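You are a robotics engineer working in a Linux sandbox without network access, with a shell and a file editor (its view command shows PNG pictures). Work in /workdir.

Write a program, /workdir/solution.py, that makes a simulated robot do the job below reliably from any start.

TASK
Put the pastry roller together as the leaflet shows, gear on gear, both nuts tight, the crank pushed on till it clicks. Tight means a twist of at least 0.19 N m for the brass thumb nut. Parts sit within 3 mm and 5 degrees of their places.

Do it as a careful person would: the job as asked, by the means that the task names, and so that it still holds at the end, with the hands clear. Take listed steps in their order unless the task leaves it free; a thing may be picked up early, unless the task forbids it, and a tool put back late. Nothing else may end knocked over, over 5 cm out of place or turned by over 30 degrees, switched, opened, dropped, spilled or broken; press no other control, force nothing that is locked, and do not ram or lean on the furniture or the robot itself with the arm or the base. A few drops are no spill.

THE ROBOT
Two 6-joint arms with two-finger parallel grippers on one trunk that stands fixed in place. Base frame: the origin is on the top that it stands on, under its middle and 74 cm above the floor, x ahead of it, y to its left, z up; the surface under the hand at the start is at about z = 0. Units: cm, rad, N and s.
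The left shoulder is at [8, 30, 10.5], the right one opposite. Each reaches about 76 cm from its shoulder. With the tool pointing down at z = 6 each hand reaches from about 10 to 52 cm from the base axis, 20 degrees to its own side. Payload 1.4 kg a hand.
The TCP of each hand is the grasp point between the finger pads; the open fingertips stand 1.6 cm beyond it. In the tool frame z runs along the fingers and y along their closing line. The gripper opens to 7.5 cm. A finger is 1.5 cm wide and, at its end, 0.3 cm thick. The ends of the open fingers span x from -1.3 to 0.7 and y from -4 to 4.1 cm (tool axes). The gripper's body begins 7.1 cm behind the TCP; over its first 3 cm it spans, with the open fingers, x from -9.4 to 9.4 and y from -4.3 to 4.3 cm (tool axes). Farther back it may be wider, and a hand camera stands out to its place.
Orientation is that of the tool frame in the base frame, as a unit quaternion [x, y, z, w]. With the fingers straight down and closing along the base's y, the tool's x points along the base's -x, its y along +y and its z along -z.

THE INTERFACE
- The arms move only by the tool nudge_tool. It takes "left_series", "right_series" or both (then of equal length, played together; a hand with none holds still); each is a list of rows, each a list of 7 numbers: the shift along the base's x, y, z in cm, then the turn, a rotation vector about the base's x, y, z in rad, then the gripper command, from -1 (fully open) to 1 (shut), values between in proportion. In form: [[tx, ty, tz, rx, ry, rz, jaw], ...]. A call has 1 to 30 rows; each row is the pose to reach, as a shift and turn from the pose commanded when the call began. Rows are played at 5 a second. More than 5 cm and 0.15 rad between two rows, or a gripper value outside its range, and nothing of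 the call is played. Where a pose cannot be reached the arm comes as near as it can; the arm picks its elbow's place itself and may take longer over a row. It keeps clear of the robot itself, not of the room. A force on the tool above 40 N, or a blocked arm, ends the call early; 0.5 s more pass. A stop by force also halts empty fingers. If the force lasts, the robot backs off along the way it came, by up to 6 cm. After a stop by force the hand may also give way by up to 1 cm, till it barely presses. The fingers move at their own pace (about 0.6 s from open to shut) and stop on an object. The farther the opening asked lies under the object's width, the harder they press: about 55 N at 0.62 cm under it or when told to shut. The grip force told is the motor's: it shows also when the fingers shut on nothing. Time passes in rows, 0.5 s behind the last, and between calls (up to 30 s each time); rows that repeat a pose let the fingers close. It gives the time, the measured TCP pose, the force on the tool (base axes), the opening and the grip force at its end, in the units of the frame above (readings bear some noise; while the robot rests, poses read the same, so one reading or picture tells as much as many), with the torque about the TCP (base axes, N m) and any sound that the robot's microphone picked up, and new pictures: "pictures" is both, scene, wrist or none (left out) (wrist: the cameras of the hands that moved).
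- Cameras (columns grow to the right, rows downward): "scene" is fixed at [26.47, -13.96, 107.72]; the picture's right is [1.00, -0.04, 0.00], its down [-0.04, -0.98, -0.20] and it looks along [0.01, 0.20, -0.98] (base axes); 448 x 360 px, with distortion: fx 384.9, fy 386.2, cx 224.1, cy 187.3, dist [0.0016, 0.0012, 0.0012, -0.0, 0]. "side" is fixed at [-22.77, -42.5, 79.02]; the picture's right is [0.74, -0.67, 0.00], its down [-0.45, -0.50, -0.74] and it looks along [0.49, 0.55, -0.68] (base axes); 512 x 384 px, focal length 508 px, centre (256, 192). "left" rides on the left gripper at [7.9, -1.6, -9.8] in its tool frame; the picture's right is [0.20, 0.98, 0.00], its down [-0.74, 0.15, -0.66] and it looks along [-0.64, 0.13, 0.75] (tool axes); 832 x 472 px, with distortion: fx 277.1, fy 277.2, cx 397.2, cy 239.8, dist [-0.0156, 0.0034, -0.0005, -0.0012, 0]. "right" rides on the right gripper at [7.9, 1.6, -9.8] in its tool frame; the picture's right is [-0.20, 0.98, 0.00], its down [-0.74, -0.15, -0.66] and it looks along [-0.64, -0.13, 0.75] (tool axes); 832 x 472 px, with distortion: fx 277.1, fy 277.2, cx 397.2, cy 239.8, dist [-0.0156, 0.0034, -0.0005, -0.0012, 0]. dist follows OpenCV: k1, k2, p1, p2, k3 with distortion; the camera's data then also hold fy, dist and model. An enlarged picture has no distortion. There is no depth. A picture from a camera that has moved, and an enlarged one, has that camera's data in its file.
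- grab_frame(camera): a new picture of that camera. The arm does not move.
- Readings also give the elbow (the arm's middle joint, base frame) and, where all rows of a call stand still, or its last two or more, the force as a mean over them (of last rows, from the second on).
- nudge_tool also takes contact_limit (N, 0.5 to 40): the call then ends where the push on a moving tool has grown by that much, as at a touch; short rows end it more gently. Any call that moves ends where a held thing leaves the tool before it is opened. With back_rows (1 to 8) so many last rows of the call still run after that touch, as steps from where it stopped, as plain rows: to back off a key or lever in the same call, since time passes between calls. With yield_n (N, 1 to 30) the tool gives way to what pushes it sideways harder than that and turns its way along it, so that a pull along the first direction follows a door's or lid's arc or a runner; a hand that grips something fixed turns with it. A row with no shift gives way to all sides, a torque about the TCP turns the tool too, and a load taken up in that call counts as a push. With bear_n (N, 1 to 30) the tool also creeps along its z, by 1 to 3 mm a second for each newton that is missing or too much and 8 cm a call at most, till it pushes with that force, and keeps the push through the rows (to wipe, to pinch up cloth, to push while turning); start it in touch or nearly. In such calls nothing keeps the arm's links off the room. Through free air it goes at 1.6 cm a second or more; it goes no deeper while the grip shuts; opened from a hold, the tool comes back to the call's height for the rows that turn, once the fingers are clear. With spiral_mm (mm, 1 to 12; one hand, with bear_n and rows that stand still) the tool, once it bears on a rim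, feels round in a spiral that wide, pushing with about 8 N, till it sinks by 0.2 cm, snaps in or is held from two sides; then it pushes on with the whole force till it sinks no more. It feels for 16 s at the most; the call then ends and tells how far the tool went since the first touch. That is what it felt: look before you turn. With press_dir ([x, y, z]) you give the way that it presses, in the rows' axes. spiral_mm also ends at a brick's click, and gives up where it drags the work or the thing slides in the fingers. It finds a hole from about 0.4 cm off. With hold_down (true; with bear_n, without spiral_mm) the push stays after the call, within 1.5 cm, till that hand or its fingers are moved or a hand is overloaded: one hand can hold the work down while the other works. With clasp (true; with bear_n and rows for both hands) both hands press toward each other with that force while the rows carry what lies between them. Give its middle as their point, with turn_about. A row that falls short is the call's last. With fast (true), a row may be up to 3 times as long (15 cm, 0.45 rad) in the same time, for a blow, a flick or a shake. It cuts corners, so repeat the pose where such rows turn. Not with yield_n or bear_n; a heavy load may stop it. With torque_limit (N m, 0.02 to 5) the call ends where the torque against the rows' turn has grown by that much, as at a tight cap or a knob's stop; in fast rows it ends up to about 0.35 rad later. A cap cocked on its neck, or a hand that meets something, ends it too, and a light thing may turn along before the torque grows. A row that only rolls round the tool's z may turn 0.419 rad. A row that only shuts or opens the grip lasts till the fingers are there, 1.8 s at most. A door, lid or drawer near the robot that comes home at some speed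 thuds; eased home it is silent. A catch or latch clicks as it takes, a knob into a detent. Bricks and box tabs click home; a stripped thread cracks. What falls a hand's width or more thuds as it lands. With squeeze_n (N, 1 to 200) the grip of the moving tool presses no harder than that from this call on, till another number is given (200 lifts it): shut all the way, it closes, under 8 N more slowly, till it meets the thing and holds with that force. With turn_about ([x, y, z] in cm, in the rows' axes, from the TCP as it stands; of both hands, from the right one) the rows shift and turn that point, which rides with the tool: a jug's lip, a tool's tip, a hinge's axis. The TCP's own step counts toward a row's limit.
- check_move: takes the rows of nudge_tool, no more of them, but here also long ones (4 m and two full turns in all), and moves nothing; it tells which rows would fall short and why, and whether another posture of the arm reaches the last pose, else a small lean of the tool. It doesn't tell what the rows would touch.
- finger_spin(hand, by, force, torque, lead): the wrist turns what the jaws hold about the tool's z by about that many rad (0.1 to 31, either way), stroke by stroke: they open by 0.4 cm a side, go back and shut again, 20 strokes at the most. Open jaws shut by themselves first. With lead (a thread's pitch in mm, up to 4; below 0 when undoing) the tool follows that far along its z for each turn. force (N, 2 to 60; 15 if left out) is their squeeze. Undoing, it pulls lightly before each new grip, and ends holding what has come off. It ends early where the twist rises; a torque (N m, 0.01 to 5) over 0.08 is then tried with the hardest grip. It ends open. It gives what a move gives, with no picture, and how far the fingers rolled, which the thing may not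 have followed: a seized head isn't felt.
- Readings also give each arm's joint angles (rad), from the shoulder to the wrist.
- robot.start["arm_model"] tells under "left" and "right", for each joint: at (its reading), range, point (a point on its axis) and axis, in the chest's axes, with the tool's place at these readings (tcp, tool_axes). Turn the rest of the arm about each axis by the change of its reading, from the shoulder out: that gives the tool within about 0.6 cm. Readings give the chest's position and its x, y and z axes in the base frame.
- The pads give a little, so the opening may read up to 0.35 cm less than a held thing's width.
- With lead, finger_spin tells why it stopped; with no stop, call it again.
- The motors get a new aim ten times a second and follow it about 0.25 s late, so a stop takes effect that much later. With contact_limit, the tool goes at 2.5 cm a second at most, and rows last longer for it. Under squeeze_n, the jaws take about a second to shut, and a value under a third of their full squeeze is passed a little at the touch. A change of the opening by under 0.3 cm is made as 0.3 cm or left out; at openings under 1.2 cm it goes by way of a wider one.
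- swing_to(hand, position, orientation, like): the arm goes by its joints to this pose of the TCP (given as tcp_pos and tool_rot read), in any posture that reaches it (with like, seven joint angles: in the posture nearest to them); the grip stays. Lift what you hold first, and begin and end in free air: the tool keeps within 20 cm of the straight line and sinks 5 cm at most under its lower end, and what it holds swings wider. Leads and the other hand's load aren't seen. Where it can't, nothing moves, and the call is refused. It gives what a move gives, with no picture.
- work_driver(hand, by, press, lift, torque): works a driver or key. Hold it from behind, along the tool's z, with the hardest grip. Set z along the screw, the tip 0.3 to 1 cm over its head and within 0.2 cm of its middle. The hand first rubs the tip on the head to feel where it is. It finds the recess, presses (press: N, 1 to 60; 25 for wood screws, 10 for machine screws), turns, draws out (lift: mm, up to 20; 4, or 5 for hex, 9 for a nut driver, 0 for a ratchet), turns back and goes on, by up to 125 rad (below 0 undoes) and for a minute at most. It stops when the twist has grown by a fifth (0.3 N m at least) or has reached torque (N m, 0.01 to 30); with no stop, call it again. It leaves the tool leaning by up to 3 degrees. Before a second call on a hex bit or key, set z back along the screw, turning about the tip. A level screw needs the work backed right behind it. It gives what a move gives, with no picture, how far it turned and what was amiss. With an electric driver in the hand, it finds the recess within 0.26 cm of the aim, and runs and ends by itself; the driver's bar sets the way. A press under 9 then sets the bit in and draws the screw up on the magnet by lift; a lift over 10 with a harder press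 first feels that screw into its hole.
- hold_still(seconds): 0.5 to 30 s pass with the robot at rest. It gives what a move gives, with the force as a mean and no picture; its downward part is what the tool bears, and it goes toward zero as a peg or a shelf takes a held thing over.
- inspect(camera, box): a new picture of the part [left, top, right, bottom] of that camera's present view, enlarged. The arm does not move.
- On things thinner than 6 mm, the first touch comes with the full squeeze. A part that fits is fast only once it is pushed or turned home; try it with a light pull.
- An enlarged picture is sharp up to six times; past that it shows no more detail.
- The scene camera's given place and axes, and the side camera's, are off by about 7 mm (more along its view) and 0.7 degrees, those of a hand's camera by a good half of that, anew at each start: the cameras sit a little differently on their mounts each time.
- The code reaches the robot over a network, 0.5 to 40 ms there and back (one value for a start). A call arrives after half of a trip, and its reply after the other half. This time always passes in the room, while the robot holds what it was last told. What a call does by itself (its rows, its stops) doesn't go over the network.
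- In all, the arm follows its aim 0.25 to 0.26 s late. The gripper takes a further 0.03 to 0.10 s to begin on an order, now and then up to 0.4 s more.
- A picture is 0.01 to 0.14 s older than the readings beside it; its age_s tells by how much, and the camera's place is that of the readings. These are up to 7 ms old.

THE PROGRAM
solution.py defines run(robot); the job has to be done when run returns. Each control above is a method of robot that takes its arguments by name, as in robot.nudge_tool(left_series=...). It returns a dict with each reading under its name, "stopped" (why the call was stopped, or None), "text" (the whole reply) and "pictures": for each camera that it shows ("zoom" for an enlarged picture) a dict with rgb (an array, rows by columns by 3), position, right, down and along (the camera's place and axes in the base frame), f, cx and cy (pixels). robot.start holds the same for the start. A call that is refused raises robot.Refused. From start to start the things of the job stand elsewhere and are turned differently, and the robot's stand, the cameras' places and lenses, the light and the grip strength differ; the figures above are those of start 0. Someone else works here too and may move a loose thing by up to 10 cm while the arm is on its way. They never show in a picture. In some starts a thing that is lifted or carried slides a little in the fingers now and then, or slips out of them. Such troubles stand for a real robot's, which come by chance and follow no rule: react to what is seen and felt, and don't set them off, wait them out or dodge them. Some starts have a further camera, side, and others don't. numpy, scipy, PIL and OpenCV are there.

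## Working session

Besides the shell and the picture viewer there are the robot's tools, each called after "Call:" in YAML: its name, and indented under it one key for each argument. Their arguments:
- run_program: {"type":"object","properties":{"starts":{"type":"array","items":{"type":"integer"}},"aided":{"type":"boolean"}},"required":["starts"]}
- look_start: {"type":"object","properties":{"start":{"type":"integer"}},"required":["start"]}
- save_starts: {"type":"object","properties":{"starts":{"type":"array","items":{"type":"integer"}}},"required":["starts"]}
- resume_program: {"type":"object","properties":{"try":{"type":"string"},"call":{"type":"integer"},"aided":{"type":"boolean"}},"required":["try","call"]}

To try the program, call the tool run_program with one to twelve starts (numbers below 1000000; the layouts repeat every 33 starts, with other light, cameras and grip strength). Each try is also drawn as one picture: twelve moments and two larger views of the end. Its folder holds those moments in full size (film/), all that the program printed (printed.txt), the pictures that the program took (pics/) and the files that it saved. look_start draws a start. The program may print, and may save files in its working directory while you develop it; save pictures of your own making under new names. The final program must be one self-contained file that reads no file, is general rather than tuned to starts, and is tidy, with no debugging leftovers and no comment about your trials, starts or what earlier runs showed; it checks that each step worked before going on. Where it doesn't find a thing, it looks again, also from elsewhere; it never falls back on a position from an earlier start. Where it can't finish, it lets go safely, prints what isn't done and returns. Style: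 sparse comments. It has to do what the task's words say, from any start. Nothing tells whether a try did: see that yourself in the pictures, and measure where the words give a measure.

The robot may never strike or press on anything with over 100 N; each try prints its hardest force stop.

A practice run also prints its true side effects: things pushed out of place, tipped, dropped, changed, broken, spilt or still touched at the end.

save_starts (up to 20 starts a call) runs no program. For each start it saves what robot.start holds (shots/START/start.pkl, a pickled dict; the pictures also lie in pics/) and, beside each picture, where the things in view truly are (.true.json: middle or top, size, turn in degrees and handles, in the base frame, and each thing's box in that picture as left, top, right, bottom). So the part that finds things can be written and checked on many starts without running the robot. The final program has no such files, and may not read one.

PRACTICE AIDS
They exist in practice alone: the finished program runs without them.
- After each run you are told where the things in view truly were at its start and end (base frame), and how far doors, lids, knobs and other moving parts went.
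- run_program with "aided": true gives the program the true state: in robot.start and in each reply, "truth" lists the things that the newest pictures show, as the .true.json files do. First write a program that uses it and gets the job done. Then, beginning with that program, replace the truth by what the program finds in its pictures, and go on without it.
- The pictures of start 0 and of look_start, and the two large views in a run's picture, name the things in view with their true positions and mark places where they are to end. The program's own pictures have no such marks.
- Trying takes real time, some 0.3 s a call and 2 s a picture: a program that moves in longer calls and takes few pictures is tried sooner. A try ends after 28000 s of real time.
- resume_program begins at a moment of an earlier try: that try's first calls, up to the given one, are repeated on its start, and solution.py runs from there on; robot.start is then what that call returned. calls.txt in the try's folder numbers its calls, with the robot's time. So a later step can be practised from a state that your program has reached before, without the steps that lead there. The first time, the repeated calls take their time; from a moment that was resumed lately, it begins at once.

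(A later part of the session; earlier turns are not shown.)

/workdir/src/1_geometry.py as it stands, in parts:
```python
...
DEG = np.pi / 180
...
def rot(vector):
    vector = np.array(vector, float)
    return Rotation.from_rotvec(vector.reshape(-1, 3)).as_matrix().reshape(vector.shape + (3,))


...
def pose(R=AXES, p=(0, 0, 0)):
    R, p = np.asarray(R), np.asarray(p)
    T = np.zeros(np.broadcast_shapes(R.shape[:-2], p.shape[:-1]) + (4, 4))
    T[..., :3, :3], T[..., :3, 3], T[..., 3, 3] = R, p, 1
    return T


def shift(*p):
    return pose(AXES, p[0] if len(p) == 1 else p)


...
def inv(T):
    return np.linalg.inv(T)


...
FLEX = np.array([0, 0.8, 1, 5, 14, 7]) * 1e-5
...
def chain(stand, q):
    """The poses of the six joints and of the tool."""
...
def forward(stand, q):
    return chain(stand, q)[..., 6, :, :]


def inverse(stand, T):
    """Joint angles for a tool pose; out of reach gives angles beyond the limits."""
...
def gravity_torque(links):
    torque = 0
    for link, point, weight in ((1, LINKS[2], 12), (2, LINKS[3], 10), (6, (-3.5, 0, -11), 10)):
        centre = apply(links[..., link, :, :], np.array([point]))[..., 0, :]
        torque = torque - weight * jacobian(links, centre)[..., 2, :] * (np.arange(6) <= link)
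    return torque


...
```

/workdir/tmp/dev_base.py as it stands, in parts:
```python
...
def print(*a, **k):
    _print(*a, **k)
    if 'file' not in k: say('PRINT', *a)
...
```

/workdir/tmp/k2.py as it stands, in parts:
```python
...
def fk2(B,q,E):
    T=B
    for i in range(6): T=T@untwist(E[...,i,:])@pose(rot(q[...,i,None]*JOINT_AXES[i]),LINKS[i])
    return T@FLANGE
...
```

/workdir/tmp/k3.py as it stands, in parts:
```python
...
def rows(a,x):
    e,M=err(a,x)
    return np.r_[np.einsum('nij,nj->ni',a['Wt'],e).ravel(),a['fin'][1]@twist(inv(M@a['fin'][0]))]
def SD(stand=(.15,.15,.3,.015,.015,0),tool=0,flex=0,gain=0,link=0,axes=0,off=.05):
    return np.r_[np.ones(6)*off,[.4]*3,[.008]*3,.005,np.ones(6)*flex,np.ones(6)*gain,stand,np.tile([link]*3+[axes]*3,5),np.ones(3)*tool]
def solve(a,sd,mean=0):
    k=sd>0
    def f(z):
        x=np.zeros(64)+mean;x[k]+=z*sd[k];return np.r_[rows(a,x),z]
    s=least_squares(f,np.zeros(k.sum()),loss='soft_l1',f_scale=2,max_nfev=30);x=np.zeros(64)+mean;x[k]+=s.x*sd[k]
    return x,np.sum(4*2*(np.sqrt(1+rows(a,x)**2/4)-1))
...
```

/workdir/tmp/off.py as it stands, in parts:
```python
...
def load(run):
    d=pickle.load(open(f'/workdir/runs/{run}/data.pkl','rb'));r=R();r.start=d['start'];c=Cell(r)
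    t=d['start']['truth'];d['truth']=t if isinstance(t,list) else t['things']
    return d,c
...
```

```bash
cd /workdir && cat src/9_fasten.py tmp/dev_base.py tmp/x1.py tmp/off2.py tmp/lib.py build.sh tmp/sub.py tmp/show.sh; cat tmp/k1.py tmp/k2.py tmp/k3.py
```

```text
# ----------------------------------------------------------- nuts and crank

NUT_HOLD = shift(0, 0, 0.25) @ KINDS['nut'].grips[0]
SEATED_TWIST, TIGHT_TWIST = 0.17, 0.45  # N m as read, with the wrist's own friction


def swing(arm, T):
    """The yaws of the longest clockwise stroke about a nut's seat."""
    yaws = np.arange(360, -360, -4) * DEG
    good = leeway(arm.joints_for(T @ turn(Z, yaws) @ NUT_HOLD)) > 0.05
    runs = [list(run) for reached, run in itertools.groupby(range(len(yaws)), good.__getitem__) if reached]
    run = max(runs, key=len, default=[])
    if len(run) < 10:
        raise Failed('the hand cannot turn the nut')
    return np.linspace(yaws[run[0]], yaws[run[-1]], len(run) // 5 + 2)


def draw_tight(arm, T, yaws):
    """Turns a seated nut with the full grip until the twist is well over what is asked."""
    arm.jaws(0)
    yaw, felt = yaws[0], [0, 0]
    while yaw > yaws[-1] + 0.2:
        yaw -= np.clip(0.5 * (TIGHT_TWIST - felt[-1]), 0.03, 0.2)
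        arm.play(arm.nearest(T @ turn(Z, yaw) @ NUT_HOLD), lead=False)
        felt.append(arm.reading['wrist_torque'][2])
        say('tight', (yaws[0] - yaw) / DEG, arm.reading['wrist_torque'], arm.opening)
        if np.mean(felt[-2:]) > TIGHT_TWIST:
            return True
    return False


def set_on_stud(fitting):
    fitting.enter()
    fitting.arm.line(fitting.tool(fitting.seat.release - 0.3), 0.5)
    say('on stud', fitting.offset())
    fitting.leave(1.1, 2.5)


def tighten(fitting):
    """Runs a nut down with a grip that slips when it seats, and draws it tight."""
    cell, seat, nut = fitting.cell, fitting.seat, fitting.part
    T, width, arm = fitting.place, nut.kind.width, fitting.arm
    cap = min((part for part in cell.parts if part.kind.name == 'cap'), key=lambda part: norm(part.centre - T[:3, 3]))
    yaws = swing(arm, T)
    back, forth = (arm.nearest(T @ shift(0, 0, z) @ turn(Z, yaws) @ NUT_HOLD) for z in (0, -0.15))
    arm.width = width + 1.1
    arm.travel(arm.nearest(shift(0, 0, 2.5) @ arm.pose_at(back[0])))
    arm.line(arm.pose_at(back[0]), settle=True)
    arm.learn(0.8)
    felt, tight = 0, False
    for _ in range(45):
        if felt < SEATED_TWIST:
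            arm.width = width - 0.35
            arm.play([arm.goal, *forth[1:]], fast=True)
            felt = arm.reading['wrist_torque'][2]
            say('stroke', arm.reading['wrist_torque'], arm.reading['finger_force'], arm.opening, arm.miss(), (arm.goal - arm.q)[5])
            if arm.reading['finger_force'] < 1:
                break
        elif (gauge(cell, arm, nut, seat, cap) or 0) > 0.3:
            felt = 0
        elif tight := draw_tight(arm, T, yaws):
            break
        arm.width = width + 1.1
        arm.play([arm.goal, *back[np.argmin(norm(back - arm.goal))::-1]], fast=True)
    arm.jaws(width + 1.1)
    arm.line(shift(0, 0, 3) @ arm.tool)
    if not tight:
        raise Failed('the nut did not get tight')


def push_on(fitting):
    """Pushes the crank along its axle, harder step by step, until it clicks."""
    arm, cell = fitting.arm, fitting.cell
    fitting.enter()
    cell.sounds = ''
    arm.line(fitting.tool(0), 0.3)
    for force in range(4, 37, 4):
        arm.play([arm.goal] * 2, fitting.push(force), lead=False)
        say('push', force, fitting.offset(), arm.reading['force'], arm.opening)
        clicked = 'snap' in cell.sounds or 'click' in cell.sounds
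        if clicked or fitting.out() < -2.5:
            break
    arm.play([arm.goal] * 2)
    if not clicked:
        arm.line(fitting.tool(fitting.seat.depth + 1), 0.5)
        raise Failed('the crank did not click')
    fitting.leave(1.2, 4)


# ------------------------------------------------------------------ the job

def withdraw(arm):
    """Takes a hand straight up, out of whatever it was doing."""
    arm.trim = np.zeros(6)
    arm.play(arm.q)
    if not arm.held and arm.opening < 2:
        arm.jaws(2)
    arm.line(shift(0, 0, np.clip(21 - arm.tool[2, 3], 0, 10)) @ arm.tool, 1.5, settle=True)
    arm.forget_aim()


def recover(cell):
    """Frees the hands after a mishap and finds out anew where things are."""
    for arm in cell.arms:
        if norm(arm.goal - arm.parked) > 0.1:
            withdraw(arm)
    cell.find_frame()
    for arm in cell.arms:
        if arm.held:
            put_aside(cell, arm)


def mount(cell, seat):
    name, fitting = seat.kind.name, None
    insert, allowed = {'nut': (set_on_stud, seat.depth), 'crank': (push_on, 0.45)}.get(name, (Fitting.set_in, 0.3))
    for attempt in range(8):
        try:
            if attempt:
                recover(cell)
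            if fitting is None or fitting.part.seat is None:
                fitting = fetch(cell, seat)
                insert(fitting)
            fitting.check(allowed)
            if name == 'nut':
                tighten(fitting)
            return
        except Failed as trouble:
            print(f'Mishap: {trouble}.')
    raise Failed(f'the {name} could not be mounted')


def run(robot):
    cell, left = Cell(robot), list(SEATS)
    try:
        cell.survey()
        move_frame(cell)
        while left:
            mount(cell, left[0])
            left.pop(0)
        print('The pastry roller is put together.')
    except Failed as trouble:
        print(f'Stopped: {trouble}. Not done: {", ".join(seat.kind.name for seat in left)}.')
    for arm in cell.arms:
        try:
            if left:
                withdraw(arm)
            if arm.held:
                put_aside(cell, arm)
            arm.park()
        except Failed as trouble:
            print(f'The {arm.side} hand stays where it is: {trouble}.')


# ---- development only
import pickle, time, os, traceback
np.set_printoptions(precision=2, suppress=True, linewidth=200)
NAMES={'brass bearing':'bearing','spacer block':'spacer','pressure block':'pressure block','long-axle roller':'long roller','short-axle roller':'short roller','feed table':'feed table','cheek cap':'cap','crank':'crank','brass thumb nut':'nut','dough roller frame':'frame'}
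LOG = {'calls': 0, 'time': 0.0, 'pics': [], 'truth': None}
_call, _look = Cell.call, Arm.look
def call(self, name, **kw):
    r = _call(self, name, **kw); LOG['calls'] += 1; before = LOG['time']; LOG['time'] = r.get('time', LOG['time'])
    if name == 'nudge_tool':
        n = len(kw.get('left_series') or kw.get('right_series'))
        extra = [l for l in r['text'].split('\n') if l.strip() and not l.startswith(('left_', 'right_', 'time:', 'chest', 'truth'))]
        extra = [l for l in extra if 'joints allow' not in l]; keys = {k: r[k] for k in r if not k.startswith(('left', 'right', 'chest')) and k not in ('stopped', 'text', 'time', 'truth', 'pictures')}
        if LOG['time'] - before < n * .2 + .35 or extra or keys: say('  note', n, round(LOG['time'] - before, 2), extra, keys)
    for k, p in (r.get('pictures') or {}).items(): LOG['last'] = p
    if r.get('truth'): LOG['truth'] = r['truth']
    if r.get('stopped') or 'ound' in str(r.get('text'))and 'sound' in str(r.get('text')).lower(): say('  !', name, r.get('stopped'), [l for l in r['text'].split('\n') if 'sound' in l.lower()])
    return r
def look(self, *a, **k):
    p = _look(self, *a, **k); n = len(LOG['pics']); LOG['pics'].append(n); p.number = LOG['calls']
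    os.makedirs('shots', exist_ok=True)
    d = dict(LOG['last']); d['rgb'] = cv2.imencode('.png', np.asarray(d['rgb'], np.uint8))[1]
    pickle.dump(dict(data=d, side=self.side, q=self.q, opening=self.opening, camera=self.camera, tool=self.tool, white=self.white, truth=LOG['last'] and LOG['truth'],
        held=self.held and (self.held.kind.name, self.grip), things=[(t.kind.name, t.pose) for t in [self.cell.frame] + self.cell.parts if t and t is not self.held]), open('shots/%04d.pkl' % LOG['calls'], 'wb'))
    return p
Cell.call, Arm.look = call, look
T0 = time.time()
def say(*a):
    with open('log.txt', 'a') as f: print('[%d %.0fs %.0f]' % (LOG['calls'], LOG['time'], time.time() - T0), *a, file=f)
_print = print
def print(*a, **k):
    _print(*a, **k)
    if 'file' not in k: say('PRINT', *a)
def save(c, name=''):
    th = lambda t: {**{k: v for k, v in t.__dict__.items() if k not in ('kind', 'model')}, 'kind': t.kind.name}
    keep = 'errors goal aim lead trim width grip hold_width white given_mount used lens base'.split()
    st = dict(frame=th(c.frame), trays=[th(t) for t in c.trays], parts=[th(t) for t in c.parts], calls=LOG['calls'],
              arms=[{**{k: getattr(a, k) for k in keep}, 'q': a.q, 'opening': a.opening, 'held': a.held and c.parts.index(a.held)} for a in c.arms])
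    pickle.dump(st, open('state_%d.pkl' % LOG['calls'], 'wb')); say('saved', name)
def restore(robot, path):
    st = pickle.load(open(path, 'rb')); now = robot.start
    class Fake: start = pickle.load(open('/workdir/shots/0/start.pkl', 'rb'))
    c = Cell(Fake); c.robot = robot; c.fixtures = [TRUNK, FAR_SIDE]; LOG['calls'] = st['calls']
    def th(d):
        t = Thing(KINDS[d['kind']], d['pose']); t.__dict__.update({k: v for k, v in d.items() if k != 'kind'}); return t
    c.frame, c.trays, c.parts = th(st['frame']), [th(d) for d in st['trays']], [th(d) for d in st['parts']]
    for a, d in zip(c.arms, st['arms']):
        a.__dict__.update(d); a.calibrate(a.errors); a.held = None if d['held'] is None else c.parts[d['held']]
        a.housing = camera_model(a.given_mount); a.finger_sighting = True
    return c

def truth(c, *names):
    t = c.call('grab_frame', camera='scene').get('truth') or []
    t = t if isinstance(t, list) else t['things']
    F = [x for x in t if 'frame' in x['name']]
    if F:
        F = flat(*F[0]['centre'][:2], F[0]['yaw'] * DEG)
        print('   TRUE', '; '.join(f"{x['name'][-9:]} {apply(inv(F), np.array([x['centre']]))[0].round(1)} {x.get('foot_top_z')} t{x.get('tilt')}" for x in t if x['name'] in NAMES and np.all(np.abs(apply(inv(F), np.array([x['centre']]))[0][:2]) < (20, 8)) and 'frame' not in x['name']))

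_mount, _recover, _move_frame = mount, recover, move_frame
def truth_all(c):
    t = c.call('grab_frame', camera='scene').get('truth') or []
    t = t if isinstance(t, list) else t['things']
    say('   ALL', '; '.join(f"{x['name'][-9:]} {x['centre']} y{x['yaw']:.0f} t{x.get('tilt')}" for x in t if x['name'] in NAMES))
def move_frame(cell):
    say('survey', [len(a.sightings) for a in cell.arms], cell.frame.pose[:2, 3], round(heading(cell.frame.pose) / DEG, 1)); save(cell, 'survey')
    _move_frame(cell)
def mount(cell, seat):
    save(cell, 'SEAT %d' % SEATS.index(seat))
    _mount(cell, seat)
def recover(cell):
    truth_all(cell); save(cell, 'mishap'); _recover(cell)
exec(open('/workdir/tmp/lib.py').read())
class Fake: start = pickle.load(open('/workdir/shots/0/start.pkl', 'rb'))
def state(path):
    st = pickle.load(open(path, 'rb'))
    c = Cell(Fake); c.fixtures = [TRUNK, FAR_SIDE]
    def th(d):
        t = Thing(KINDS[d['kind']], d['pose']); t.__dict__.update({k: v for k, v in d.items() if k != 'kind'}); return t
    c.frame, c.trays, c.parts = th(st['frame']), [th(d) for d in st['trays']], [th(d) for d in st['parts']]
    for a, d in zip(c.arms, st['arms']):
        a.__dict__.update(d); a.calibrate(a.errors); a.held = None if d['held'] is None else c.parts[d['held']]
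        a.housing = camera_model(a.given_mount)
    return c
def shot(path, c=None):
    s = pickle.load(open(path, 'rb')); d = dict(s['data']); d['rgb'] = cv2.imdecode(d['rgb'], -1)
    p = Picture(d, s['camera'], [(fingers_model(round(s['opening'], 1)), s['tool']), (PALM, s['tool'])], s['white']); p.s = s; p.q = s['q']
    if c: p.arm = c.arms[s['side'] == 'right']; p.arm.update(p)
    return p
def laststate(run): return sorted(glob.glob(f'/workdir/runs/{run}/state_*.pkl'), key=lambda f: int(f.split('_')[-1][:-4]))
import pickle,sys,os,time,glob
for f in sorted(glob.glob('/workdir/src/[1-9]*.py')): exec(compile(open(f).read(),f,'exec'))
np.set_printoptions(precision=3,suppress=True,linewidth=200)
Model.halo=getattr(Model,'halo',.05)
def draw(p,items,k=1,im=None,gamma=.75):
    if im is None: im=cv2.resize((255*np.clip(p.rgb/230,0,1)**gamma).astype(np.uint8),None,fx=k,fy=k,interpolation=cv2.INTER_CUBIC if k>1 else cv2.INTER_AREA)
    for n,(m,T) in enumerate(items):
        P,t=p.visible(m,T)
        for e in(-.25,0,.25):
            for u,v in p.project(apply(inv(p.camera)@T,P+e*m.spacing*t))*k:
                if 0<=u<im.shape[1]-1 and 0<=v<im.shape[0]-1: im[int(v),int(u)]=[(255,0,255),(0,80,255)][n%2 if len(items)==2 else 0]
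    return im
def sheet(ims,cols,name='/workdir/tmp/a.png',w=None):
    if w: ims=[cv2.resize(i,(w,int(i.shape[0]*w/i.shape[1])),interpolation=cv2.INTER_AREA) for i in ims]
    h=max(i.shape[0] for i in ims);w=max(i.shape[1] for i in ims)
    ims=[np.pad(i,((0,h-i.shape[0]),(0,w-i.shape[1]),(0,0))) for i in ims];ims+=[ims[0]*0]*(-len(ims)%cols)
    cv2.imwrite(name,np.vstack([np.hstack(ims[k:k+cols]) for k in range(0,len(ims),cols)])[...,::-1])
def bundle(views,build,par,free,reaches,prior=.3):
    """views: dicts(pics,T,spread[,prior]); build(par,view)->Model"""
    par0=dict(par);nv=len(views)
    for reach in reaches:
        rows=[];cache={}
        for vi,v in enumerate(views):
            v.setdefault('prior',v['T'].copy())
            for p in v['pics']:
                key=getattr(p,'key',0)
                if key not in cache: cache[key]=(build(par,key),[build({**par,k:par[k]+1e-6},key) for k in free])
                m,ms=cache[key];T=v['T'];eye=(inv(T)@p.camera)[:3,3]
                e=edge_equations(p,m,T,reach)
                if e is None: continue
                allp,_=outline(m.edges,eye);P,_=p.visible(m,T)
                from scipy.spatial import cKDTree
                D=[]
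                for m2 in ms:
                    q,_=outline(m2.edges,eye);d,i=cKDTree(q).query(P);dp=(q[i]-P)/1e-6;dp[d>1e-4]=0;D.append(np.sum(dp*e[0][:,:3],1))
                J=np.zeros((len(P),6*nv+len(free)));J[:,6*vi:6*vi+6]=e[0]
                if free: J[:,6*nv:]=np.array(D).T
                rows.append((J,e[1],e[2]))
        J,r,c=map(np.concatenate,zip(*rows));B=np.zeros((J.shape[1],)*2);off=np.zeros(J.shape[1])
        for vi,v in enumerate(views): B[6*vi:6*vi+6,6*vi:6*vi+6]=np.linalg.inv(v['spread']);off[6*vi:6*vi+6]=twist(inv(v['prior'])@v['T'])
        for j,k in enumerate(free): B[6*nv+j,6*nv+j]=1/prior**2;off[6*nv+j]=par[k]-par0[k]
        x=np.zeros(len(off))
        for width in(6,4,3,2,2,2):
            w=c/(1+((r-J@x)/width)**2)**2;H=J.T*w@J+B;x=np.linalg.solve(H,J.T*w@r-B@off)
        for vi,v in enumerate(views): v['T']=v['T']@untwist(x[6*vi:6*vi+6])
        for j,k in enumerate(free): par[k]+=x[6*nv+j]
    sd=np.sqrt(np.diag(np.linalg.inv(H)))[6*nv:]
    print('med',np.median(np.abs(r[c>0])).round(2),'found',(w.sum()/c.sum()).round(2),' '.join(f'{k}={par[k]:.3f}±{s:.3f}' for k,s in zip(free,sd)))
def say(*a): print(*a)
#!/bin/sh
cd /workdir
if [ "$1" = final ]; then cat src/*.py > solution.py; else cat src/*.py tmp/dev_base.py ${1:-tmp/dev_run.py} > solution.py; fi
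python -m py_compile solution.py
def sub(f,*pairs):
    s=open(f).read()
    for a,b in zip(pairs[::2],pairs[1::2]):
        assert a in s,(f,a); s=s.replace(a,b)
    open(f,'w').write(s)
def cut(f,a,b,new):
    s=open(f).read();i=s.index(a);j=s.index(b,i) if b else len(s);open(f,'w').write(s[:i]+new+s[j:])
#!/bin/sh
awk -v a="$2" -v b="$3" '{n=substr($1,2)+0} n>=a&&n<=b' /workdir/runs/$1/log.txt | grep -v "${5:-learn}" | sed 's/array(//g; s/np.float64//g; s/^\[\([0-9]*\) [0-9]*s [0-9]*\]/\1/; s/  */ /g' | uniq | cut -c1-${4:-170}
exec(open('/workdir/tmp/t12.py').read().split("if __name__")[0]);exec(open('/workdir/tmp/lay2.py').read())
runs=[r.split('/')[-1] for r in sorted(glob.glob('runs/02[789]_*')+glob.glob('runs/030_*'))][int(sys.argv[1])::2]
out={}
for run in runs:
    st=laststate(run)
    if not st: continue
    c=state(st[0]);n=int(st[0].split('_')[-1][:-4]);s=int(run.split('start')[1])
    files=[f for f in sorted(glob.glob(f'runs/{run}/shots/*.pkl')) if int(f[-8:-4])<=n]
    P=[shot(f,c) for f in files]
    T={}
    for x in things(s%33)+sum([tl(p.s) for p in P],[]):
        if not any(y['name']==x['name'] and norm(np.subtract(y['centre'],x['centre']))<1 for y in T.values()): T[len(T)]=x
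    F=[x for x in T.values() if 'frame' in x['name']]
    if not F: continue
    F=flat(*F[0]['centre'][:2],F[0]['yaw']*DEG,FEET)
    small=[mk(x) for x in T.values() if x['name'] in NM and NM[x['name']][0] in TRAYS['narrow tray']]
    if len(small)<5: continue
    G=shift(np.mean([t.centre for t in small],0)*[1,1,0]);M=Model(.25)
    for t in small: M.add(t.model,inv(G)@t.pose)
    M.gathered()
    d=np.median([min((q.centre-t.centre for q in c.parts if q.kind is t.kind),key=norm) for t in small],0)
    obs=[];fing={}
    for p in P:
        a=p.arm
        if a.side not in fing:
            a.opening=p.s['opening'];a.q=p.q;a.look=lambda *x:p;m=a.mount;a.mount=a.given_mount;c.sight_fingers(a);fing[a.side]=a.finger_sighting;a.mount=m;continue
        for name,model,T0,W,oth in(('frame',FRAME,c.frame.pose,F,[]),('parts',M,shift(d)@G,G,[(FRAME,c.frame.pose)])):
            p.blockers=oth
            if evidence(p,model,T0[None],.3)[2,0]<.5: continue
            sp=spread_of(.4,1.2*DEG,(inv(T0)@p.camera)[:3,3])+spread_of(.3,1*DEG)
            T1=capture([p],model,T0,sp,.5,300)
            for r in(.5,.25): T1,told,found=fit([p],model,T1,16*sp,r)
            if found>.45: obs.append((a.side,name,p.q,inv(p.camera)@T1,told,found,W))
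    out[run]=dict(obs=obs,fing=fing,base={a.side:a.base for a in c.arms},mount={a.side:a.given_mount for a in c.arms})
    print(run,len(small),len(obs),sum(o[1]=='parts' for o in obs),flush=True)
pickle.dump(out,open(f'tmp/k{sys.argv[1]}.pkl','wb'))
exec(open('/workdir/tmp/lib.py').read())
D={**pickle.load(open('tmp/k0.pkl','rb')),**pickle.load(open('tmp/k1.pkl','rb'))}
seen=set();A=[]
for run,d in sorted(D.items())[::-1]:
    s=run.split('start')[1]
    if s in seen: continue
    seen.add(s)
    for side in('left','right'):
        o=[x for x in d['obs'] if x[0]==side]
        if d['fing'][side] is None: continue
        _,names,Q,S,I,F,W=map(np.array,zip(*o))
        A.append(dict(run=run,side=side,names=names,Q=Q,S=S,Wt=np.array([weight_of(i,.04,.12*DEG) for i in I]),W=W,B=d['base'][side],M=d['mount'][side],fin=d['fing'][side],tau=gravity_torque(chain(d['base'][side],Q))))
def fk2(B,q,E):
    T=B
    for i in range(6): T=T@untwist(E[...,i,:])@pose(rot(q[...,i,None]*JOINT_AXES[i]),LINKS[i])
    return T@FLANGE
# x: offsets 6, mount 6, yawfix 1, flex 6, gain 6, E 36
def err(a,x):
    M=a['M']@untwist(x[6:12]);Q=a['Q']
    W=a['W']@turn(Z,x[12]*(a['names']=='frame'))
    return twist(inv(fk2(a['B'],Q+x[:6]+(FLEX+x[13:19])*a['tau']+x[19:25]*(Q-[0,0,0,1,0,0]),x[25:].reshape(6,6))@M@a['S'])@W),M
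def rows(a,x):
    e,M=err(a,x)
    return np.r_[np.einsum('nij,nj->ni',a['Wt'],e).ravel(),a['fin'][1]@twist(inv(M@a['fin'][0]))]
for a in A:
    sd=np.r_[[.05]*6,[.4]*3,[.008]*3,.005,np.zeros(12),.15,.15,.3,.015,.015,0,np.zeros(30)];k=sd>0
    def f(z):
        x=np.zeros(61);x[k]=z*sd[k];return np.r_[rows(a,x),z]
    s=least_squares(f,np.zeros(k.sum()),loss='soft_l1',f_scale=2,max_nfev=30);x=np.zeros(61);x[k]=s.x*sd[k];a['x']=x
    r=rows(a,x);h=np.r_[[1e-5]*13,[1e-8]*6,[1e-5]*42];a['J']=np.array([(rows(a,x+h*e)-r)/(h@e) for e in np.eye(61)]).T;a['r']=r
    e=err(a,x)[0]
    print(a['run'][9:],a['side'][0],len(e),'off',(x[:6]/DEG).round(1),'stand',(x[25:30]*[1,1,1,57,57]).round(2),'res',(np.median(np.abs(e),0)*1.48*[10,10,10,57,57,57]).round(2),'max',np.abs(e[:,:3]).max().round(2))
pickle.dump(A,open('tmp/kA.pkl','wb'))
exec(open('/workdir/tmp/k2.py').read().split("# x:")[0])
A=pickle.load(open('tmp/kA.pkl','rb'))
def err(a,x):
    M=a['M']@untwist(x[6:12]);Q=a['Q']
    W=a['W']@turn(Z,x[12]*(a['names']=='frame'))
    return twist(inv(fk2(a['B'],Q+x[:6]+(FLEX+x[13:19])*a['tau']+x[19:25]*(Q-[0,0,0,1,0,0]),x[25:61].reshape(6,6))@shift(x[61:64])@M@a['S'])@W),M
def rows(a,x):
    e,M=err(a,x)
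    return np.r_[np.einsum('nij,nj->ni',a['Wt'],e).ravel(),a['fin'][1]@twist(inv(M@a['fin'][0]))]
def SD(stand=(.15,.15,.3,.015,.015,0),tool=0,flex=0,gain=0,link=0,axes=0,off=.05):
    return np.r_[np.ones(6)*off,[.4]*3,[.008]*3,.005,np.ones(6)*flex,np.ones(6)*gain,stand,np.tile([link]*3+[axes]*3,5),np.ones(3)*tool]
def solve(a,sd,mean=0):
    k=sd>0
    def f(z):
        x=np.zeros(64)+mean;x[k]+=z*sd[k];return np.r_[rows(a,x),z]
    s=least_squares(f,np.zeros(k.sum()),loss='soft_l1',f_scale=2,max_nfev=30);x=np.zeros(64)+mean;x[k]+=s.x*sd[k]
    return x,np.sum(4*2*(np.sqrt(1+rows(a,x)**2/4)-1))
if __name__=='__main__':
  for a in A:
    if np.abs(a['x'][3:6]).max()<2.5*DEG: continue
    print(a['run'][9:],a['side'][0])
    for name,sd in(('stand',SD((2,2,2,.015,.015,0))),('tool',SD((0,0,0,.015,.015,0),2)),('both',SD((2,2,2,.015,.015,0),2))):
        x,c=solve(a,sd);print('   ',name,round(c),'off',(x[:6]/DEG).round(1),'stand',(x[25:30]*[1,1,1,57,57]).round(2),'tool',x[61:].round(2))
```

```bash
cd /workdir && cat > tmp/k4.py <<'EOF'
exec(open('/workdir/tmp/k3.py').read().split("if __name__")[0])
R=[]
for a in A:
    x,c=solve(a,SD((2,2,2,.015,.015,0),0.2));a['xf']=x
    R.append(x)
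    q0=np.array([0,0.45,0,0,0,0.])
    s=int(a['run'].split('start')[1])
    st=pickle.load(open(f'shots/{s%33}/start.pkl','rb'))
    T=pose(Rotation.from_quat(st[a['side']+'_tool_rot']).as_matrix(),st[a['side']+'_tcp_pos']);q0=inverse(a['B'],T)
    def tcp(q): return (fk2(a['B'],q+x[:6]+FLEX*gravity_torque(chain(a['B'],q)),x[25:61].reshape(6,6))@shift(x[61:64]))[...,:3,3]-forward(a['B'],q)[...,:3,3]
    a['tcp']=tcp(q0)
    print(a['run'][9:],a['side'][0],len(a['Q']),round(c/len(a['Q']),1),'off',(x[:6]/DEG).round(1),'stand',(x[25:30]*[1,1,1,57,57]).round(2),'tool',x[61:].round(2),'tcp0',tcp(q0).round(2),'mount',(x[6:12]*[1,1,1,57,57,57]).round(2))
R=np.array(R);t=np.array([a['tcp'] for a in A])
print(t.mean(0),t.std(0));print(R.mean(0)[:12],R.std(0)[:12]);print(R.mean(0)[25:31],R.std(0)[25:31],R.mean(0)[61:],R.std(0)[61:])
pickle.dump(A,open('tmp/kA.pkl','wb'))
EOF
OMP_NUM_THREADS=1 python tmp/k4.py
```

```text
63 l 13 6.0 off [ 0.2  0.4 -0.5  0.9 -0.6  0.3] stand [ 0.43  0.08 -0.25  0.24 -1.08] tool [ 0.13 -0.03 -0.07] tcp0 [-0.16 -0.02  0.19] mount [ 0.34 -0.06 -0.05 -0.02  0.02  0.24]
63 r 9 8.1 off [-0.2  0.7 -0.1  0.1  0.9  0.6] stand [ 0.47 -0.17 -0.21 -0.1  -1.68] tool [ 0.14  0.02 -0.12] tcp0 [-0.08  0.05  0.26] mount [ 0.39 -0.02 -0.5   0.07 -0.04  0.19]
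6 l 11 7.2 off [ 0.2 -0.3 -0.2 -2.  -0.5 -1.7] stand [-0.86  0.21  0.08  0.08 -0.43] tool [0.11 0.04 0.05] tcp0 [-0.59  0.74  0.04] mount [-0.44 -0.07  0.57 -0.26  0.31 -0.28]
6 r 15 5.6 off [ 0.3  0.2  0.3 -5.5 -0.8 -0.7] stand [-1.9   0.22  0.13  0.79 -0.91] tool [ 0.12  0.01 -0.09] tcp0 [-0.08 -0.02 -0.13] mount [ 0.07 -0.01 -0.25  0.07  0.16  0.17]
58 l 11 3.5 off [-0.1  0.4 -0.4  2.3 -0.2 -3. ] stand [ 1.05  0.28 -0.25  0.07 -0.92] tool [ 0.11  0.01 -0.06] tcp0 [-0.11 -0.04  0.14] mount [-0.6   0.03 -0.28  0.19  0.07 -0.26]
58 r 13 7.0 off [-0.4  0.2  0.  -2.2  2.3 -1.6] stand [-0.44 -0.39  0.16 -0.29 -1.  ] tool [ 0.11 -0.02 -0.01] tcp0 [ 0.06 -0.02  0.17] mount [-0.23  0.21 -0.85 -0.17 -0.38 -0.16]
57 l 17 33.2 off [ 1.2  0.2 -0.  -3.9 -2.9 -4.3] stand [-1.39  0.53  0.31  0.33 -0.97] tool [0.09 0.03 0.02] tcp0 [-0.08  0.08  0.2 ] mount [-0.08 -0.18 -0.14 -0.15 -0.09 -0.17]
54 l 13 7.0 off [-0.3  0.7  0.8  2.3  1.1 -0. ] stand [ 1.59 -0.12 -0.06  0.02 -1.42] tool [ 0.17 -0.01 -0.09] tcp0 [-0.23  0.01  0.1 ] mount [-0.51  0.04 -0.24 -0.02  0.02  0.17]
47 l 13 7.0 off [ 0.5  0.3 -0.4 -0.3 -1.5  3.7] stand [-0.01 -0.06 -0.19  0.26 -0.97] tool [ 0.11 -0.03 -0.07] tcp0 [-0.12  0.    0.12] mount [-0.33 -0.32  0.43  0.15 -0.3  -0.41]
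47 r 10 9.2 off [-0.3  0.5 -0.1  2.8  1.3  4.1] stand [ 1.6  -0.54 -0.38 -0.22 -1.52] tool [ 0.16  0.01 -0.15] tcp0 [-0.09 -0.    0.36] mount [ 0.11  0.    0.11  0.05 -0.18  0.03]
42 l 12 6.2 off [-0.3  0.3  0.1  1.6  1.1 -1.8] stand [ 0.9   0.09 -0.06  0.05 -1.15] tool [ 0.07 -0.    0.05] tcp0 [-0.22  0.07  0.17] mount [ 0.09  0.21  0.11  0.15 -0.08 -0.2 ]
42 r 9 5.2 off [ 0.7  0.2 -1.3  0.6 -2.3  1.2] stand [ 0.1   0.16 -0.34 -0.09 -0.61] tool [ 0.17 -0.01 -0.22] tcp0 [-0.02  0.02  0.3 ] mount [ 0.36 -0.24 -0.22 -0.08  0.13 -0.15]
37 l 13 7.8 off [-0.2  0.6 -0.5 -1.8  0.2  1.2] stand [-0.63  0.01 -0.04  0.02 -1.13] tool [ 0.13 -0.01 -0.07] tcp0 [-0.09  0.03  0.06] mount [-0.45 -0.28 -0.66 -0.11  0.19 -0.18]
37 r 12 4.1 off [ 0.1 -0.1  0.3 -0.9 -0.1  0.5] stand [-0.07 -0.06  0.08 -0.11 -0.64] tool [ 0.07  0.01 -0.03] tcp0 [-0.12  0.07  0.05] mount [-0.07  0.04  0.34  0.42  0.31  0.06]
33 l 12 5.5 off [-0.9  0.4 -1.   0.1  2.4  1.2] stand [-0.07 -0.17 -0.26 -0.03 -0.82] tool [ 0.11  0.02 -0.03] tcp0 [-0.07  0.12  0.1 ] mount [ 0.01 -0.06  0.39  0.24  0.24 -0.12]
33 r 14 7.0 off [-0.1  0.3 -0.6 -1.1  0.5  0.2] stand [-0.42 -0.25 -0.12 -0.27 -0.95] tool [ 0.11 -0.02 -0.11] tcp0 [-0.09 -0.09  0.17] mount [-0.39 -0.2  -0.74  0.17 -0.34 -0.06]
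12 l 13 4.5 off [-0.  -0.2 -0.3  2.1  0.3 -1.3] stand [ 0.96  0.11 -0.36 -0.   -0.72] tool [ 0.09  0.01 -0.07] tcp0 [-0.14  0.1   0.21] mount [-0.1   0.02  0.54  0.11 -0.02 -0.01]
12 r 10 8.4 off [ 0.7  0.2  0.3 -0.7 -0.9  1.7] stand [ 0.16 -0.15 -0.01 -0.01 -1.08] tool [ 0.07 -0.02 -0.15] tcp0 [ 0.1  -0.06 -0.12] mount [ 0.1  -0.18  0.3  -0.36 -0.22 -0.13]
1 l 13 4.4 off [-0.3  0.2 -0.1  0.9  1.1 -0.1] stand [ 0.52 -0.11 -0.13  0.05 -0.92] tool [ 0.08 -0.01  0.01] tcp0 [-0.15  0.01  0.08] mount [-0.54  0.21  0.58 -0.13 -0.12 -0.33]
1 r 10 6.3 off [ 0.5  1.1 -0.9  0.3 -0.8  0.7] stand [ 0.36 -0.32 -0.14 -0.16 -1.24] tool [ 0.14 -0.   -0.15] tcp0 [ 0.12 -0.16  0.14] mount [-0.37  0.25 -0.62 -0.49  0.31  0.45]
5 l 11 5.8 off [-0.4 -0.1 -0.1 -2.8  1.9  2.1] stand [-1.14 -0.4   0.24 -0.11 -0.31] tool [ 0.12  0.05 -0.04] tcp0 [-0.18  0.17  0.04] mount [-0.29  0.18  1.37 -0.03 -0.14 -0.14]
5 r 10 9.5 off [ 0.7  0.1 -0.1 -2.9 -0.8  3.5] stand [-1.03 -0.41  0.18  0.3  -0.74] tool [ 0.06  0.01 -0.04] tcp0 [-0.06 -0.    0.09] mount [ 0.26 -0.06 -0.12 -0.18  0.1  -0.14]
3 l 13 27.1 off [ 0.2  0.3 -0.5  6.2 -0.6  1.4] stand [ 2.35  0.01 -0.56 -0.18 -0.48] tool [ 0.18  0.04 -0.05] tcp0 [-0.32  0.17  0.15] mount [-0.01  0.2  -0.4   0.59  0.28  0.08]
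3 r 10 4.0 off [-0.2  0.9 -0.7  3.5  0.4  0. ] stand [ 1.19  0.04 -0.58  0.09 -1.09] tool [ 0.1  -0.01 -0.15] tcp0 [-0.39 -0.01 -0.  ] mount [-0.22  0.2   0.58  0.34 -0.21 -0.26]
22 l 13 5.4 off [ 0.3  0.9 -0.9  1.2 -1.  -1.1] stand [ 0.62  0.22 -0.44  0.12 -1.54] tool [ 0.12 -0.01 -0.11] tcp0 [-0.05 -0.02  0.19] mount [ 0.1   0.05 -0.55 -0.03  0.46  0.1 ]
22 r 9 16.5 off [-0.5  1.2 -0.5  0.5  2.7 -3.3] stand [ 0.61 -0.14 -0.38  0.08 -1.49] tool [ 0.17 -0.01 -0.24] tcp0 [ 0.09  0.02 -0.01] mount [-0.26  0.15 -0.18  0.2  -0.1   0.29]
8 l 12 5.4 off [ 0.3  0.4 -0.6  1.6 -1.2 -0.8] stand [ 0.68  0.35 -0.34  0.18 -0.96] tool [ 0.17  0.01 -0.1 ] tcp0 [-0.18  0.05  0.18] mount [-0.19  0.05 -0.03  0.    0.38 -0.08]
8 r 12 5.4 off [ 0.3  0.3  0.3 -1.8 -0.7 -1.5] stand [-0.42  0.05  0.28  0.14 -0.71] tool [ 0.14  0.   -0.04] tcp0 [-0.15 -0.12 -0.04] mount [ 0.25  0.09 -0.1   0.25  0.43  0.29]
7 l 14 4.2 off [-1.   0.8  0.1 -2.4  2.4 -0.6] stand [-0.46 -0.15 -0.02 -0.44 -1.33] tool [ 0.14 -0.   -0.15] tcp0 [ 0.01 -0.04 -0.03] mount [-0.54 -0.1   0.63  0.09  0.22  0.49]
7 r 10 23.7 off [-1.   0.7 -0.9  6.   1.3  0.2] stand [ 2.04  0.11 -0.72  0.65 -0.61] tool [ 0.3  -0.02 -0.  ] tcp0 [ 0.37  1.9  -0.74] mount [-0.18  0.04 -0.1   0.06 -0.49 -0.02]
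4 l 12 7.2 off [-0.1  0.5 -0.1 -2.2  0.1  1.4] stand [-0.59 -0.02  0.02  0.05 -1.14] tool [ 0.16 -0.01 -0.1 ] tcp0 [-0.13  0.04  0.04] mount [-0.23  0.04  0.62  0.02  0.    0.24]
4 r 14 3.8 off [ 0.2  0.2 -0.1 -0.4 -0.2  0.9] stand [ 0.07  0.07 -0.19  0.06 -0.85] tool [ 0.14 -0.01 -0.19] tcp0 [-0.09  0.17  0.11] mount [-0.11  0.06 -0.26  0.06  0.05  0.32]
29 l 12 4.5 off [-0.  -0.4  0.   1.9 -0.3 -3.8] stand [ 0.93  0.47 -0.3   0.16 -0.64] tool [ 0.13  0.02 -0.02] tcp0 [-0.22  0.09  0.17] mount [-0.42 -0.25  0.06 -0.21  0.14 -0.16]
29 r 12 4.3 off [-0.4 -0.5 -0.6 -2.   1.5  2.1] stand [-1.04 -0.28  0.22  0.25  0.21] tool [ 0.12 -0.03 -0.01] tcp0 [-0.12 -0.01  0.08] mount [-0.21  0.46  0.07  0.24 -0.02  0.2 ]
2 l 13 4.4 off [ 0.3  0.8  0.1  3.1 -0.5  0.5] stand [ 1.57 -0.05 -0.27  0.1  -1.35] tool [ 0.1  -0.02 -0.08] tcp0 [-0.18 -0.03  0.1 ] mount [ 0.14 -0.12  0.01 -0.12  0.15  0.2 ]
2 r 11 2.3 off [ 0.9 -0.6  0.6 -0.3 -2.5 -0.1] stand [ 0.26  0.2   0.03 -0.03 -0.49] tool [ 0.08  0.   -0.06] tcp0 [-0.14 -0.02  0.13] mount [0.1  0.05 0.04 0.17 0.08 0.35]
15 l 12 6.7 off [-0.2 -0.   0.3  2.6  1.   0. ] stand [ 1.37 -0.11 -0.2  -0.04 -0.88] tool [ 0.13  0.03 -0.09] tcp0 [-0.18  0.13  0.23] mount [-0.01  0.05  0.1  -0.3  -0.15 -0.06]
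15 r 11 4.7 off [ 0.2  0.3 -1.1  3.6 -0.1  1.6] stand [ 1.44 -0.15 -0.63 -0.21 -0.91] tool [ 0.11 -0.03 -0.09] tcp0 [-0.03  0.04  0.22] mount [ 0.16 -0.02  0.13  0.22 -0.41 -0.09]
14 l 14 3.3 off [ 0.6  0.3 -0.4 -0.2 -1.6  3.8] stand [ 0.02 -0.1  -0.2   0.24 -1.05] tool [ 0.12  0.   -0.07] tcp0 [-0.13  0.07  0.13] mount [ 0.12  0.22 -0.57  0.18  0.09 -0.01]
14 r 11 6.8 off [-0.2  0.7  0.3  2.4  1.2  4. ] stand [ 1.56 -0.64 -0.12 -0.08 -1.5 ] tool [0.16 0.02 0.01] tcp0 [-0.11 -0.07  0.2 ] mount [ 0.28 -0.18  0.86 -0.25 -0.17 -0.27]
13 l 14 13.9 off [-0.1  0.1  0.1 -3.  -0.2  2.1] stand [-1.    0.01  0.13  0.26 -1.03] tool [ 0.16 -0.01  0.01] tcp0 [-0.24 -0.03  0.04] mount [-0.23  0.53 -0.99 -0.11  0.37  0.21]
13 r 9 6.7 off [ 0.2 -0.1  1.   1.5  0.2  2.3] stand [ 1.24 -0.43  0.07 -0.42 -1.26] tool [0.02 0.01 0.14] tcp0 [-0.16  0.01  0.2 ] mount [-0.26  0.19  0.42 -0.05  0.13  0.3 ]
11 l 14 5.8 off [-0.   0.9 -0.3 -2.  -0.   1.1] stand [-0.54 -0.09 -0.02  0.03 -1.59] tool [ 0.08  0.   -0.  ] tcp0 [-0.07 -0.04  0.07] mount [ 0.25 -0.29  0.25 -0.14  0.35 -0.03]
11 r 9 2.8 off [ 0.2  0.3  0.   1.3 -0.5 -0.4] stand [ 0.78 -0.01 -0.17 -0.   -0.98] tool [ 0.09  0.02 -0.02] tcp0 [-0.15 -0.07  0.04] mount [ 0.    0.16 -0.03  0.03 -0.29 -0.12]
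10 l 13 5.2 off [ 0.1  0.5 -0.7  2.5 -1.2 -1.1] stand [ 0.99  0.35 -0.36  0.36 -1.29] tool [ 0.1   0.01 -0.01] tcp0 [-0.24 -0.03  0.25] mount [-0.53  0.03  0.06 -0.18  0.13 -0.02]
10 r 10 3.4 off [ 0.8  0.  -0.2  0.6 -2.2  2.4] stand [ 0.23  0.08 -0.09  0.15 -0.56] tool [ 0.12  0.01 -0.07] tcp0 [-0.26  0.06  0.12] mount [ 0.23  0.47 -0.33  0.18 -0.17  0.02]
[-0.119  0.072  0.099] [0.141 0.301 0.159]
[ 0.001  0.006 -0.004  0.005 -0.     0.007 -0.096  0.034  0.008  0.     0.     0.   ] [0.008 0.007 0.008 0.042 0.023 0.034 0.274 0.192 0.469 0.004 0.004 0.004]
[ 0.306 -0.037 -0.141  0.001 -0.017  0.   ] [0.958 0.249 0.242 0.004 0.007 0.   ] [ 0.122  0.002 -0.064] [0.042 0.02  0.072]
```

```bash
cd /workdir && cat > tmp/k5.py <<'EOF'
exec(open('/workdir/tmp/k3.py').read().split("if __name__")[0])
for s in (0,1,2,3,4,5,6,7,12,15):
    st=pickle.load(open(f'shots/{s}/start.pkl','rb'));print(s,st['left_tcp_pos'],st['right_tcp_pos'],st['chest position'])
def tcp(a,x):
    q=inverse(a['B'],pose(rot(np.pi*Y),a['B'][:3,3]+(33.6,0,11.5)))
    return (fk2(a['B'],q+x[:6]+(FLEX+x[13:19])*gravity_torque(chain(a['B'],q))+x[19:25]*(q-[0,0,0,1,0,0]),x[25:61].reshape(6,6))@shift(x[61:64]))[...,:3,3]-forward(a['B'],q)[...,:3,3]
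for a in A:
    x=a['xf'];f=lambda x:np.r_[rows(a,x),tcp(a,x)]
    r=f(x);h=np.r_[[1e-5]*13,[1e-8]*6,[1e-5]*45];a['J']=np.array([(f(x+h*e)-r)/(h@e) for e in np.eye(64)]).T;a['r']=r
t=np.array([a['r'][-3:] for a in A]);print(t.mean(0),t.std(0),np.abs(t-t.mean(0)).max(0))
pickle.dump(A,open('tmp/kA.pkl','wb'))
EOF
OMP_NUM_THREADS=1 python tmp/k5.py
cat > tmp/k6.py <<'EOF'
import pickle,numpy as np,sys
np.set_printoptions(precision=3,suppress=True,linewidth=200)
A=pickle.load(open('tmp/kA.pkl','rb'))
sd0=np.r_[[.01]*3,[.04]*3,[.4]*3,[.005]*3,.005,[1e-6,2e-6,2e-6,2e-5,4e-5,3e-5],[.004]*6,1,1,1,.005,.005,1e-6,np.tile([.05]*3+[.003]*3,5),[.05]*3]
g0=np.r_[[.01]*6,[.2]*3,[.005]*3,1e-6,[1e-6,1e-5,1e-5,5e-5,1e-4,1e-4],[.005]*6,.3,.01,.3,1e-4,.01,1e-6,np.tile([.15,.02,.15]+[1e-6]*3,5),[.15]*3]
def em(sd0,g0,iters=40,learn=True):
    sd=sd0.copy();mu=np.zeros(64);X=[a['xf'] for a in A]
    for it in range(iters):
        Hs=[];Hg=np.diag(1/g0**2);bg=np.zeros(64)
        for a,x in zip(A,X):
            J=a['J'][:-3];r0=a['r'][:-3]-J@a['xf'];r=r0+J@x
            w=np.repeat((4+6)/(4+(r.reshape(-1,6)**2).sum(1)),6)
            H=J.T*w@J;b=-J.T*w@r0;S=sd[:,None]*np.linalg.inv(np.eye(64)+sd[:,None]*H*sd)*sd
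            Hs.append((H,b,S));Hg+=H-H@S@H;bg+=b-H@S@b
        C=g0[:,None]*np.linalg.inv(g0[:,None]*Hg*g0)*g0;mu=C@bg
        X=[mu+S@(b-H@mu) for H,b,S in Hs]
        if learn:
            gam=np.mean([1-np.diag(S)/sd**2 for H,b,S in Hs],0);new=np.sqrt(np.mean((np.array(X)-mu)**2,0)/np.maximum(gam,1e-9));sd=np.where(gam>.003,new,sd)
    c=np.concatenate([((a['r'][:-3]+a['J'][:-3]@(x-a['xf'])).reshape(-1,6)**2).sum(1) for a,x in zip(A,X)])
    t=np.array([a['r'][-3:]+a['J'][-3:]@(x-a['xf']) for a,x in zip(A,X)])
    print('chi',np.percentile(c,[50,75,90,97]),'tcp',t.mean(0),t.std(0))
    return mu,np.sqrt(np.diag(C)),sd,np.array(X)
def show(mu,e,sd,X):
    for n,s,k in(('off',slice(0,6),57.3),('mount',slice(6,12),np.r_[1,1,1,57,57,57]),('flex',slice(13,19),1e5),('gain',slice(19,25),100),*[('E%d'%i,slice(25+6*i,31+6*i),np.r_[1,1,1,57,57,57]) for i in range(6)],('tool',slice(61,64),1)):
        print(n,'mean',(mu[s]*k).round(2),'±',(e[s]*k).round(2),'sd',(sd[s]*k).round(2))
if __name__=='__main__':
    show(*em(sd0,g0))
EOF
OMP_NUM_THREADS=1 python tmp/k6.py
```

```text
0 [39.59, 29.47, 11.23] [39.59, -29.48, 11.9] [0.01, -0.01, 10.5]
1 [39.67, 29.49, 11.27] [39.69, -29.46, 11.87] [-0.0, 0.0, 10.5]
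2 [39.72, 29.45, 11.13] [39.73, -29.54, 11.89] [-0.0, -0.0, 10.49]
3 [39.69, 29.46, 10.32] [39.85, -29.5, 11.81] [0.02, 0.0, 10.49]
4 [39.46, 29.51, 11.18] [39.6, -29.47, 11.83] [0.01, -0.0, 10.5]
5 [39.23, 29.51, 11.79] [39.32, -29.48, 12.37] [-0.0, -0.01, 10.5]
6 [17.08, 53.48, 13.62] [39.95, -29.47, 12.7] [0.01, -0.01, 10.52]
7 [39.45, 29.54, 10.84] [15.9, -54.02, 13.04] [0.01, -0.03, 10.5]
12 [39.77, 29.46, 11.4] [18.9, -62.96, 11.76] [0.01, 0.01, 10.5]
15 [39.83, 29.48, 11.35] [39.83, -29.46, 11.86] [-0.02, 0.01, 10.48]
[-0.142  0.015  0.123] [0.121 0.08  0.093] [0.481 0.238 0.261]
chi [ 2.45   5.45  12.35  44.205] tcp [-0.148 -0.01   0.108] [0.085 0.068 0.053]
off mean [ 0.02  0.69 -0.2   0.42  0.01  0.31] ± [0.06 0.27 0.35 0.36 0.17 0.26] sd [0.38 0.26 0.22 2.35 1.23 1.94]
mount mean [-0.1   0.04  0.01  0.03  0.04 -0.01] ± [0.04 0.03 0.07 0.03 0.04 0.04] sd [0.28 0.19 0.47 0.2  0.25 0.24]
flex mean [ 0.   -2.72  1.47 -5.01 -1.88  6.91] ± [0.1  0.29 0.43 0.78 1.29 3.16] sd [0.1  0.16 0.51 1.37 0.82 0.57]
gain mean [ 0.07  1.82 -0.69 -0.9  -0.15  0.01] ± [0.02 0.24 0.1  0.09 0.06 0.01] sd [0.05 0.08 0.02 0.01 0.16 0.  ]
E0 mean [ 0.26 -0.   -0.3   0.   -0.98  0.  ] ± [0.13 0.01 0.14 0.01 0.05 0.  ] sd [0.98 0.21 0.17 0.19 0.35 0.  ]
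E1 mean [-0.1  -0.   -0.09 -0.    0.    0.  ] ± [0.02 0.02 0.13 0.   0.   0.  ] sd [0.   0.01 0.05 0.08 0.11 0.11]
E2 mean [ 0.13 -0.    0.15 -0.    0.    0.  ] ± [0.12 0.02 0.03 0.   0.   0.  ] sd [0.01 0.01 0.   0.09 0.08 0.08]
E3 mean [ 0.22 -0.    0.15  0.   -0.    0.  ] ± [0.04 0.02 0.12 0.   0.   0.  ] sd [0.01 0.01 0.01 0.09 0.06 0.05]
E4 mean [ 0.05 -0.   -0.04 -0.    0.   -0.  ] ± [0.02 0.02 0.11 0.   0.   0.  ] sd [0.   0.01 0.02 0.07 0.18 0.03]
E5 mean [-0.03 -0.   -0.04  0.   -0.    0.  ] ± [0.11 0.01 0.11 0.   0.   0.  ] sd [0.   0.   0.02 0.14 0.07 0.09]
tool mean [ 0.13 -0.   -0.03] ± [0.01 0.01 0.11] sd [0. 0. 0.]
```

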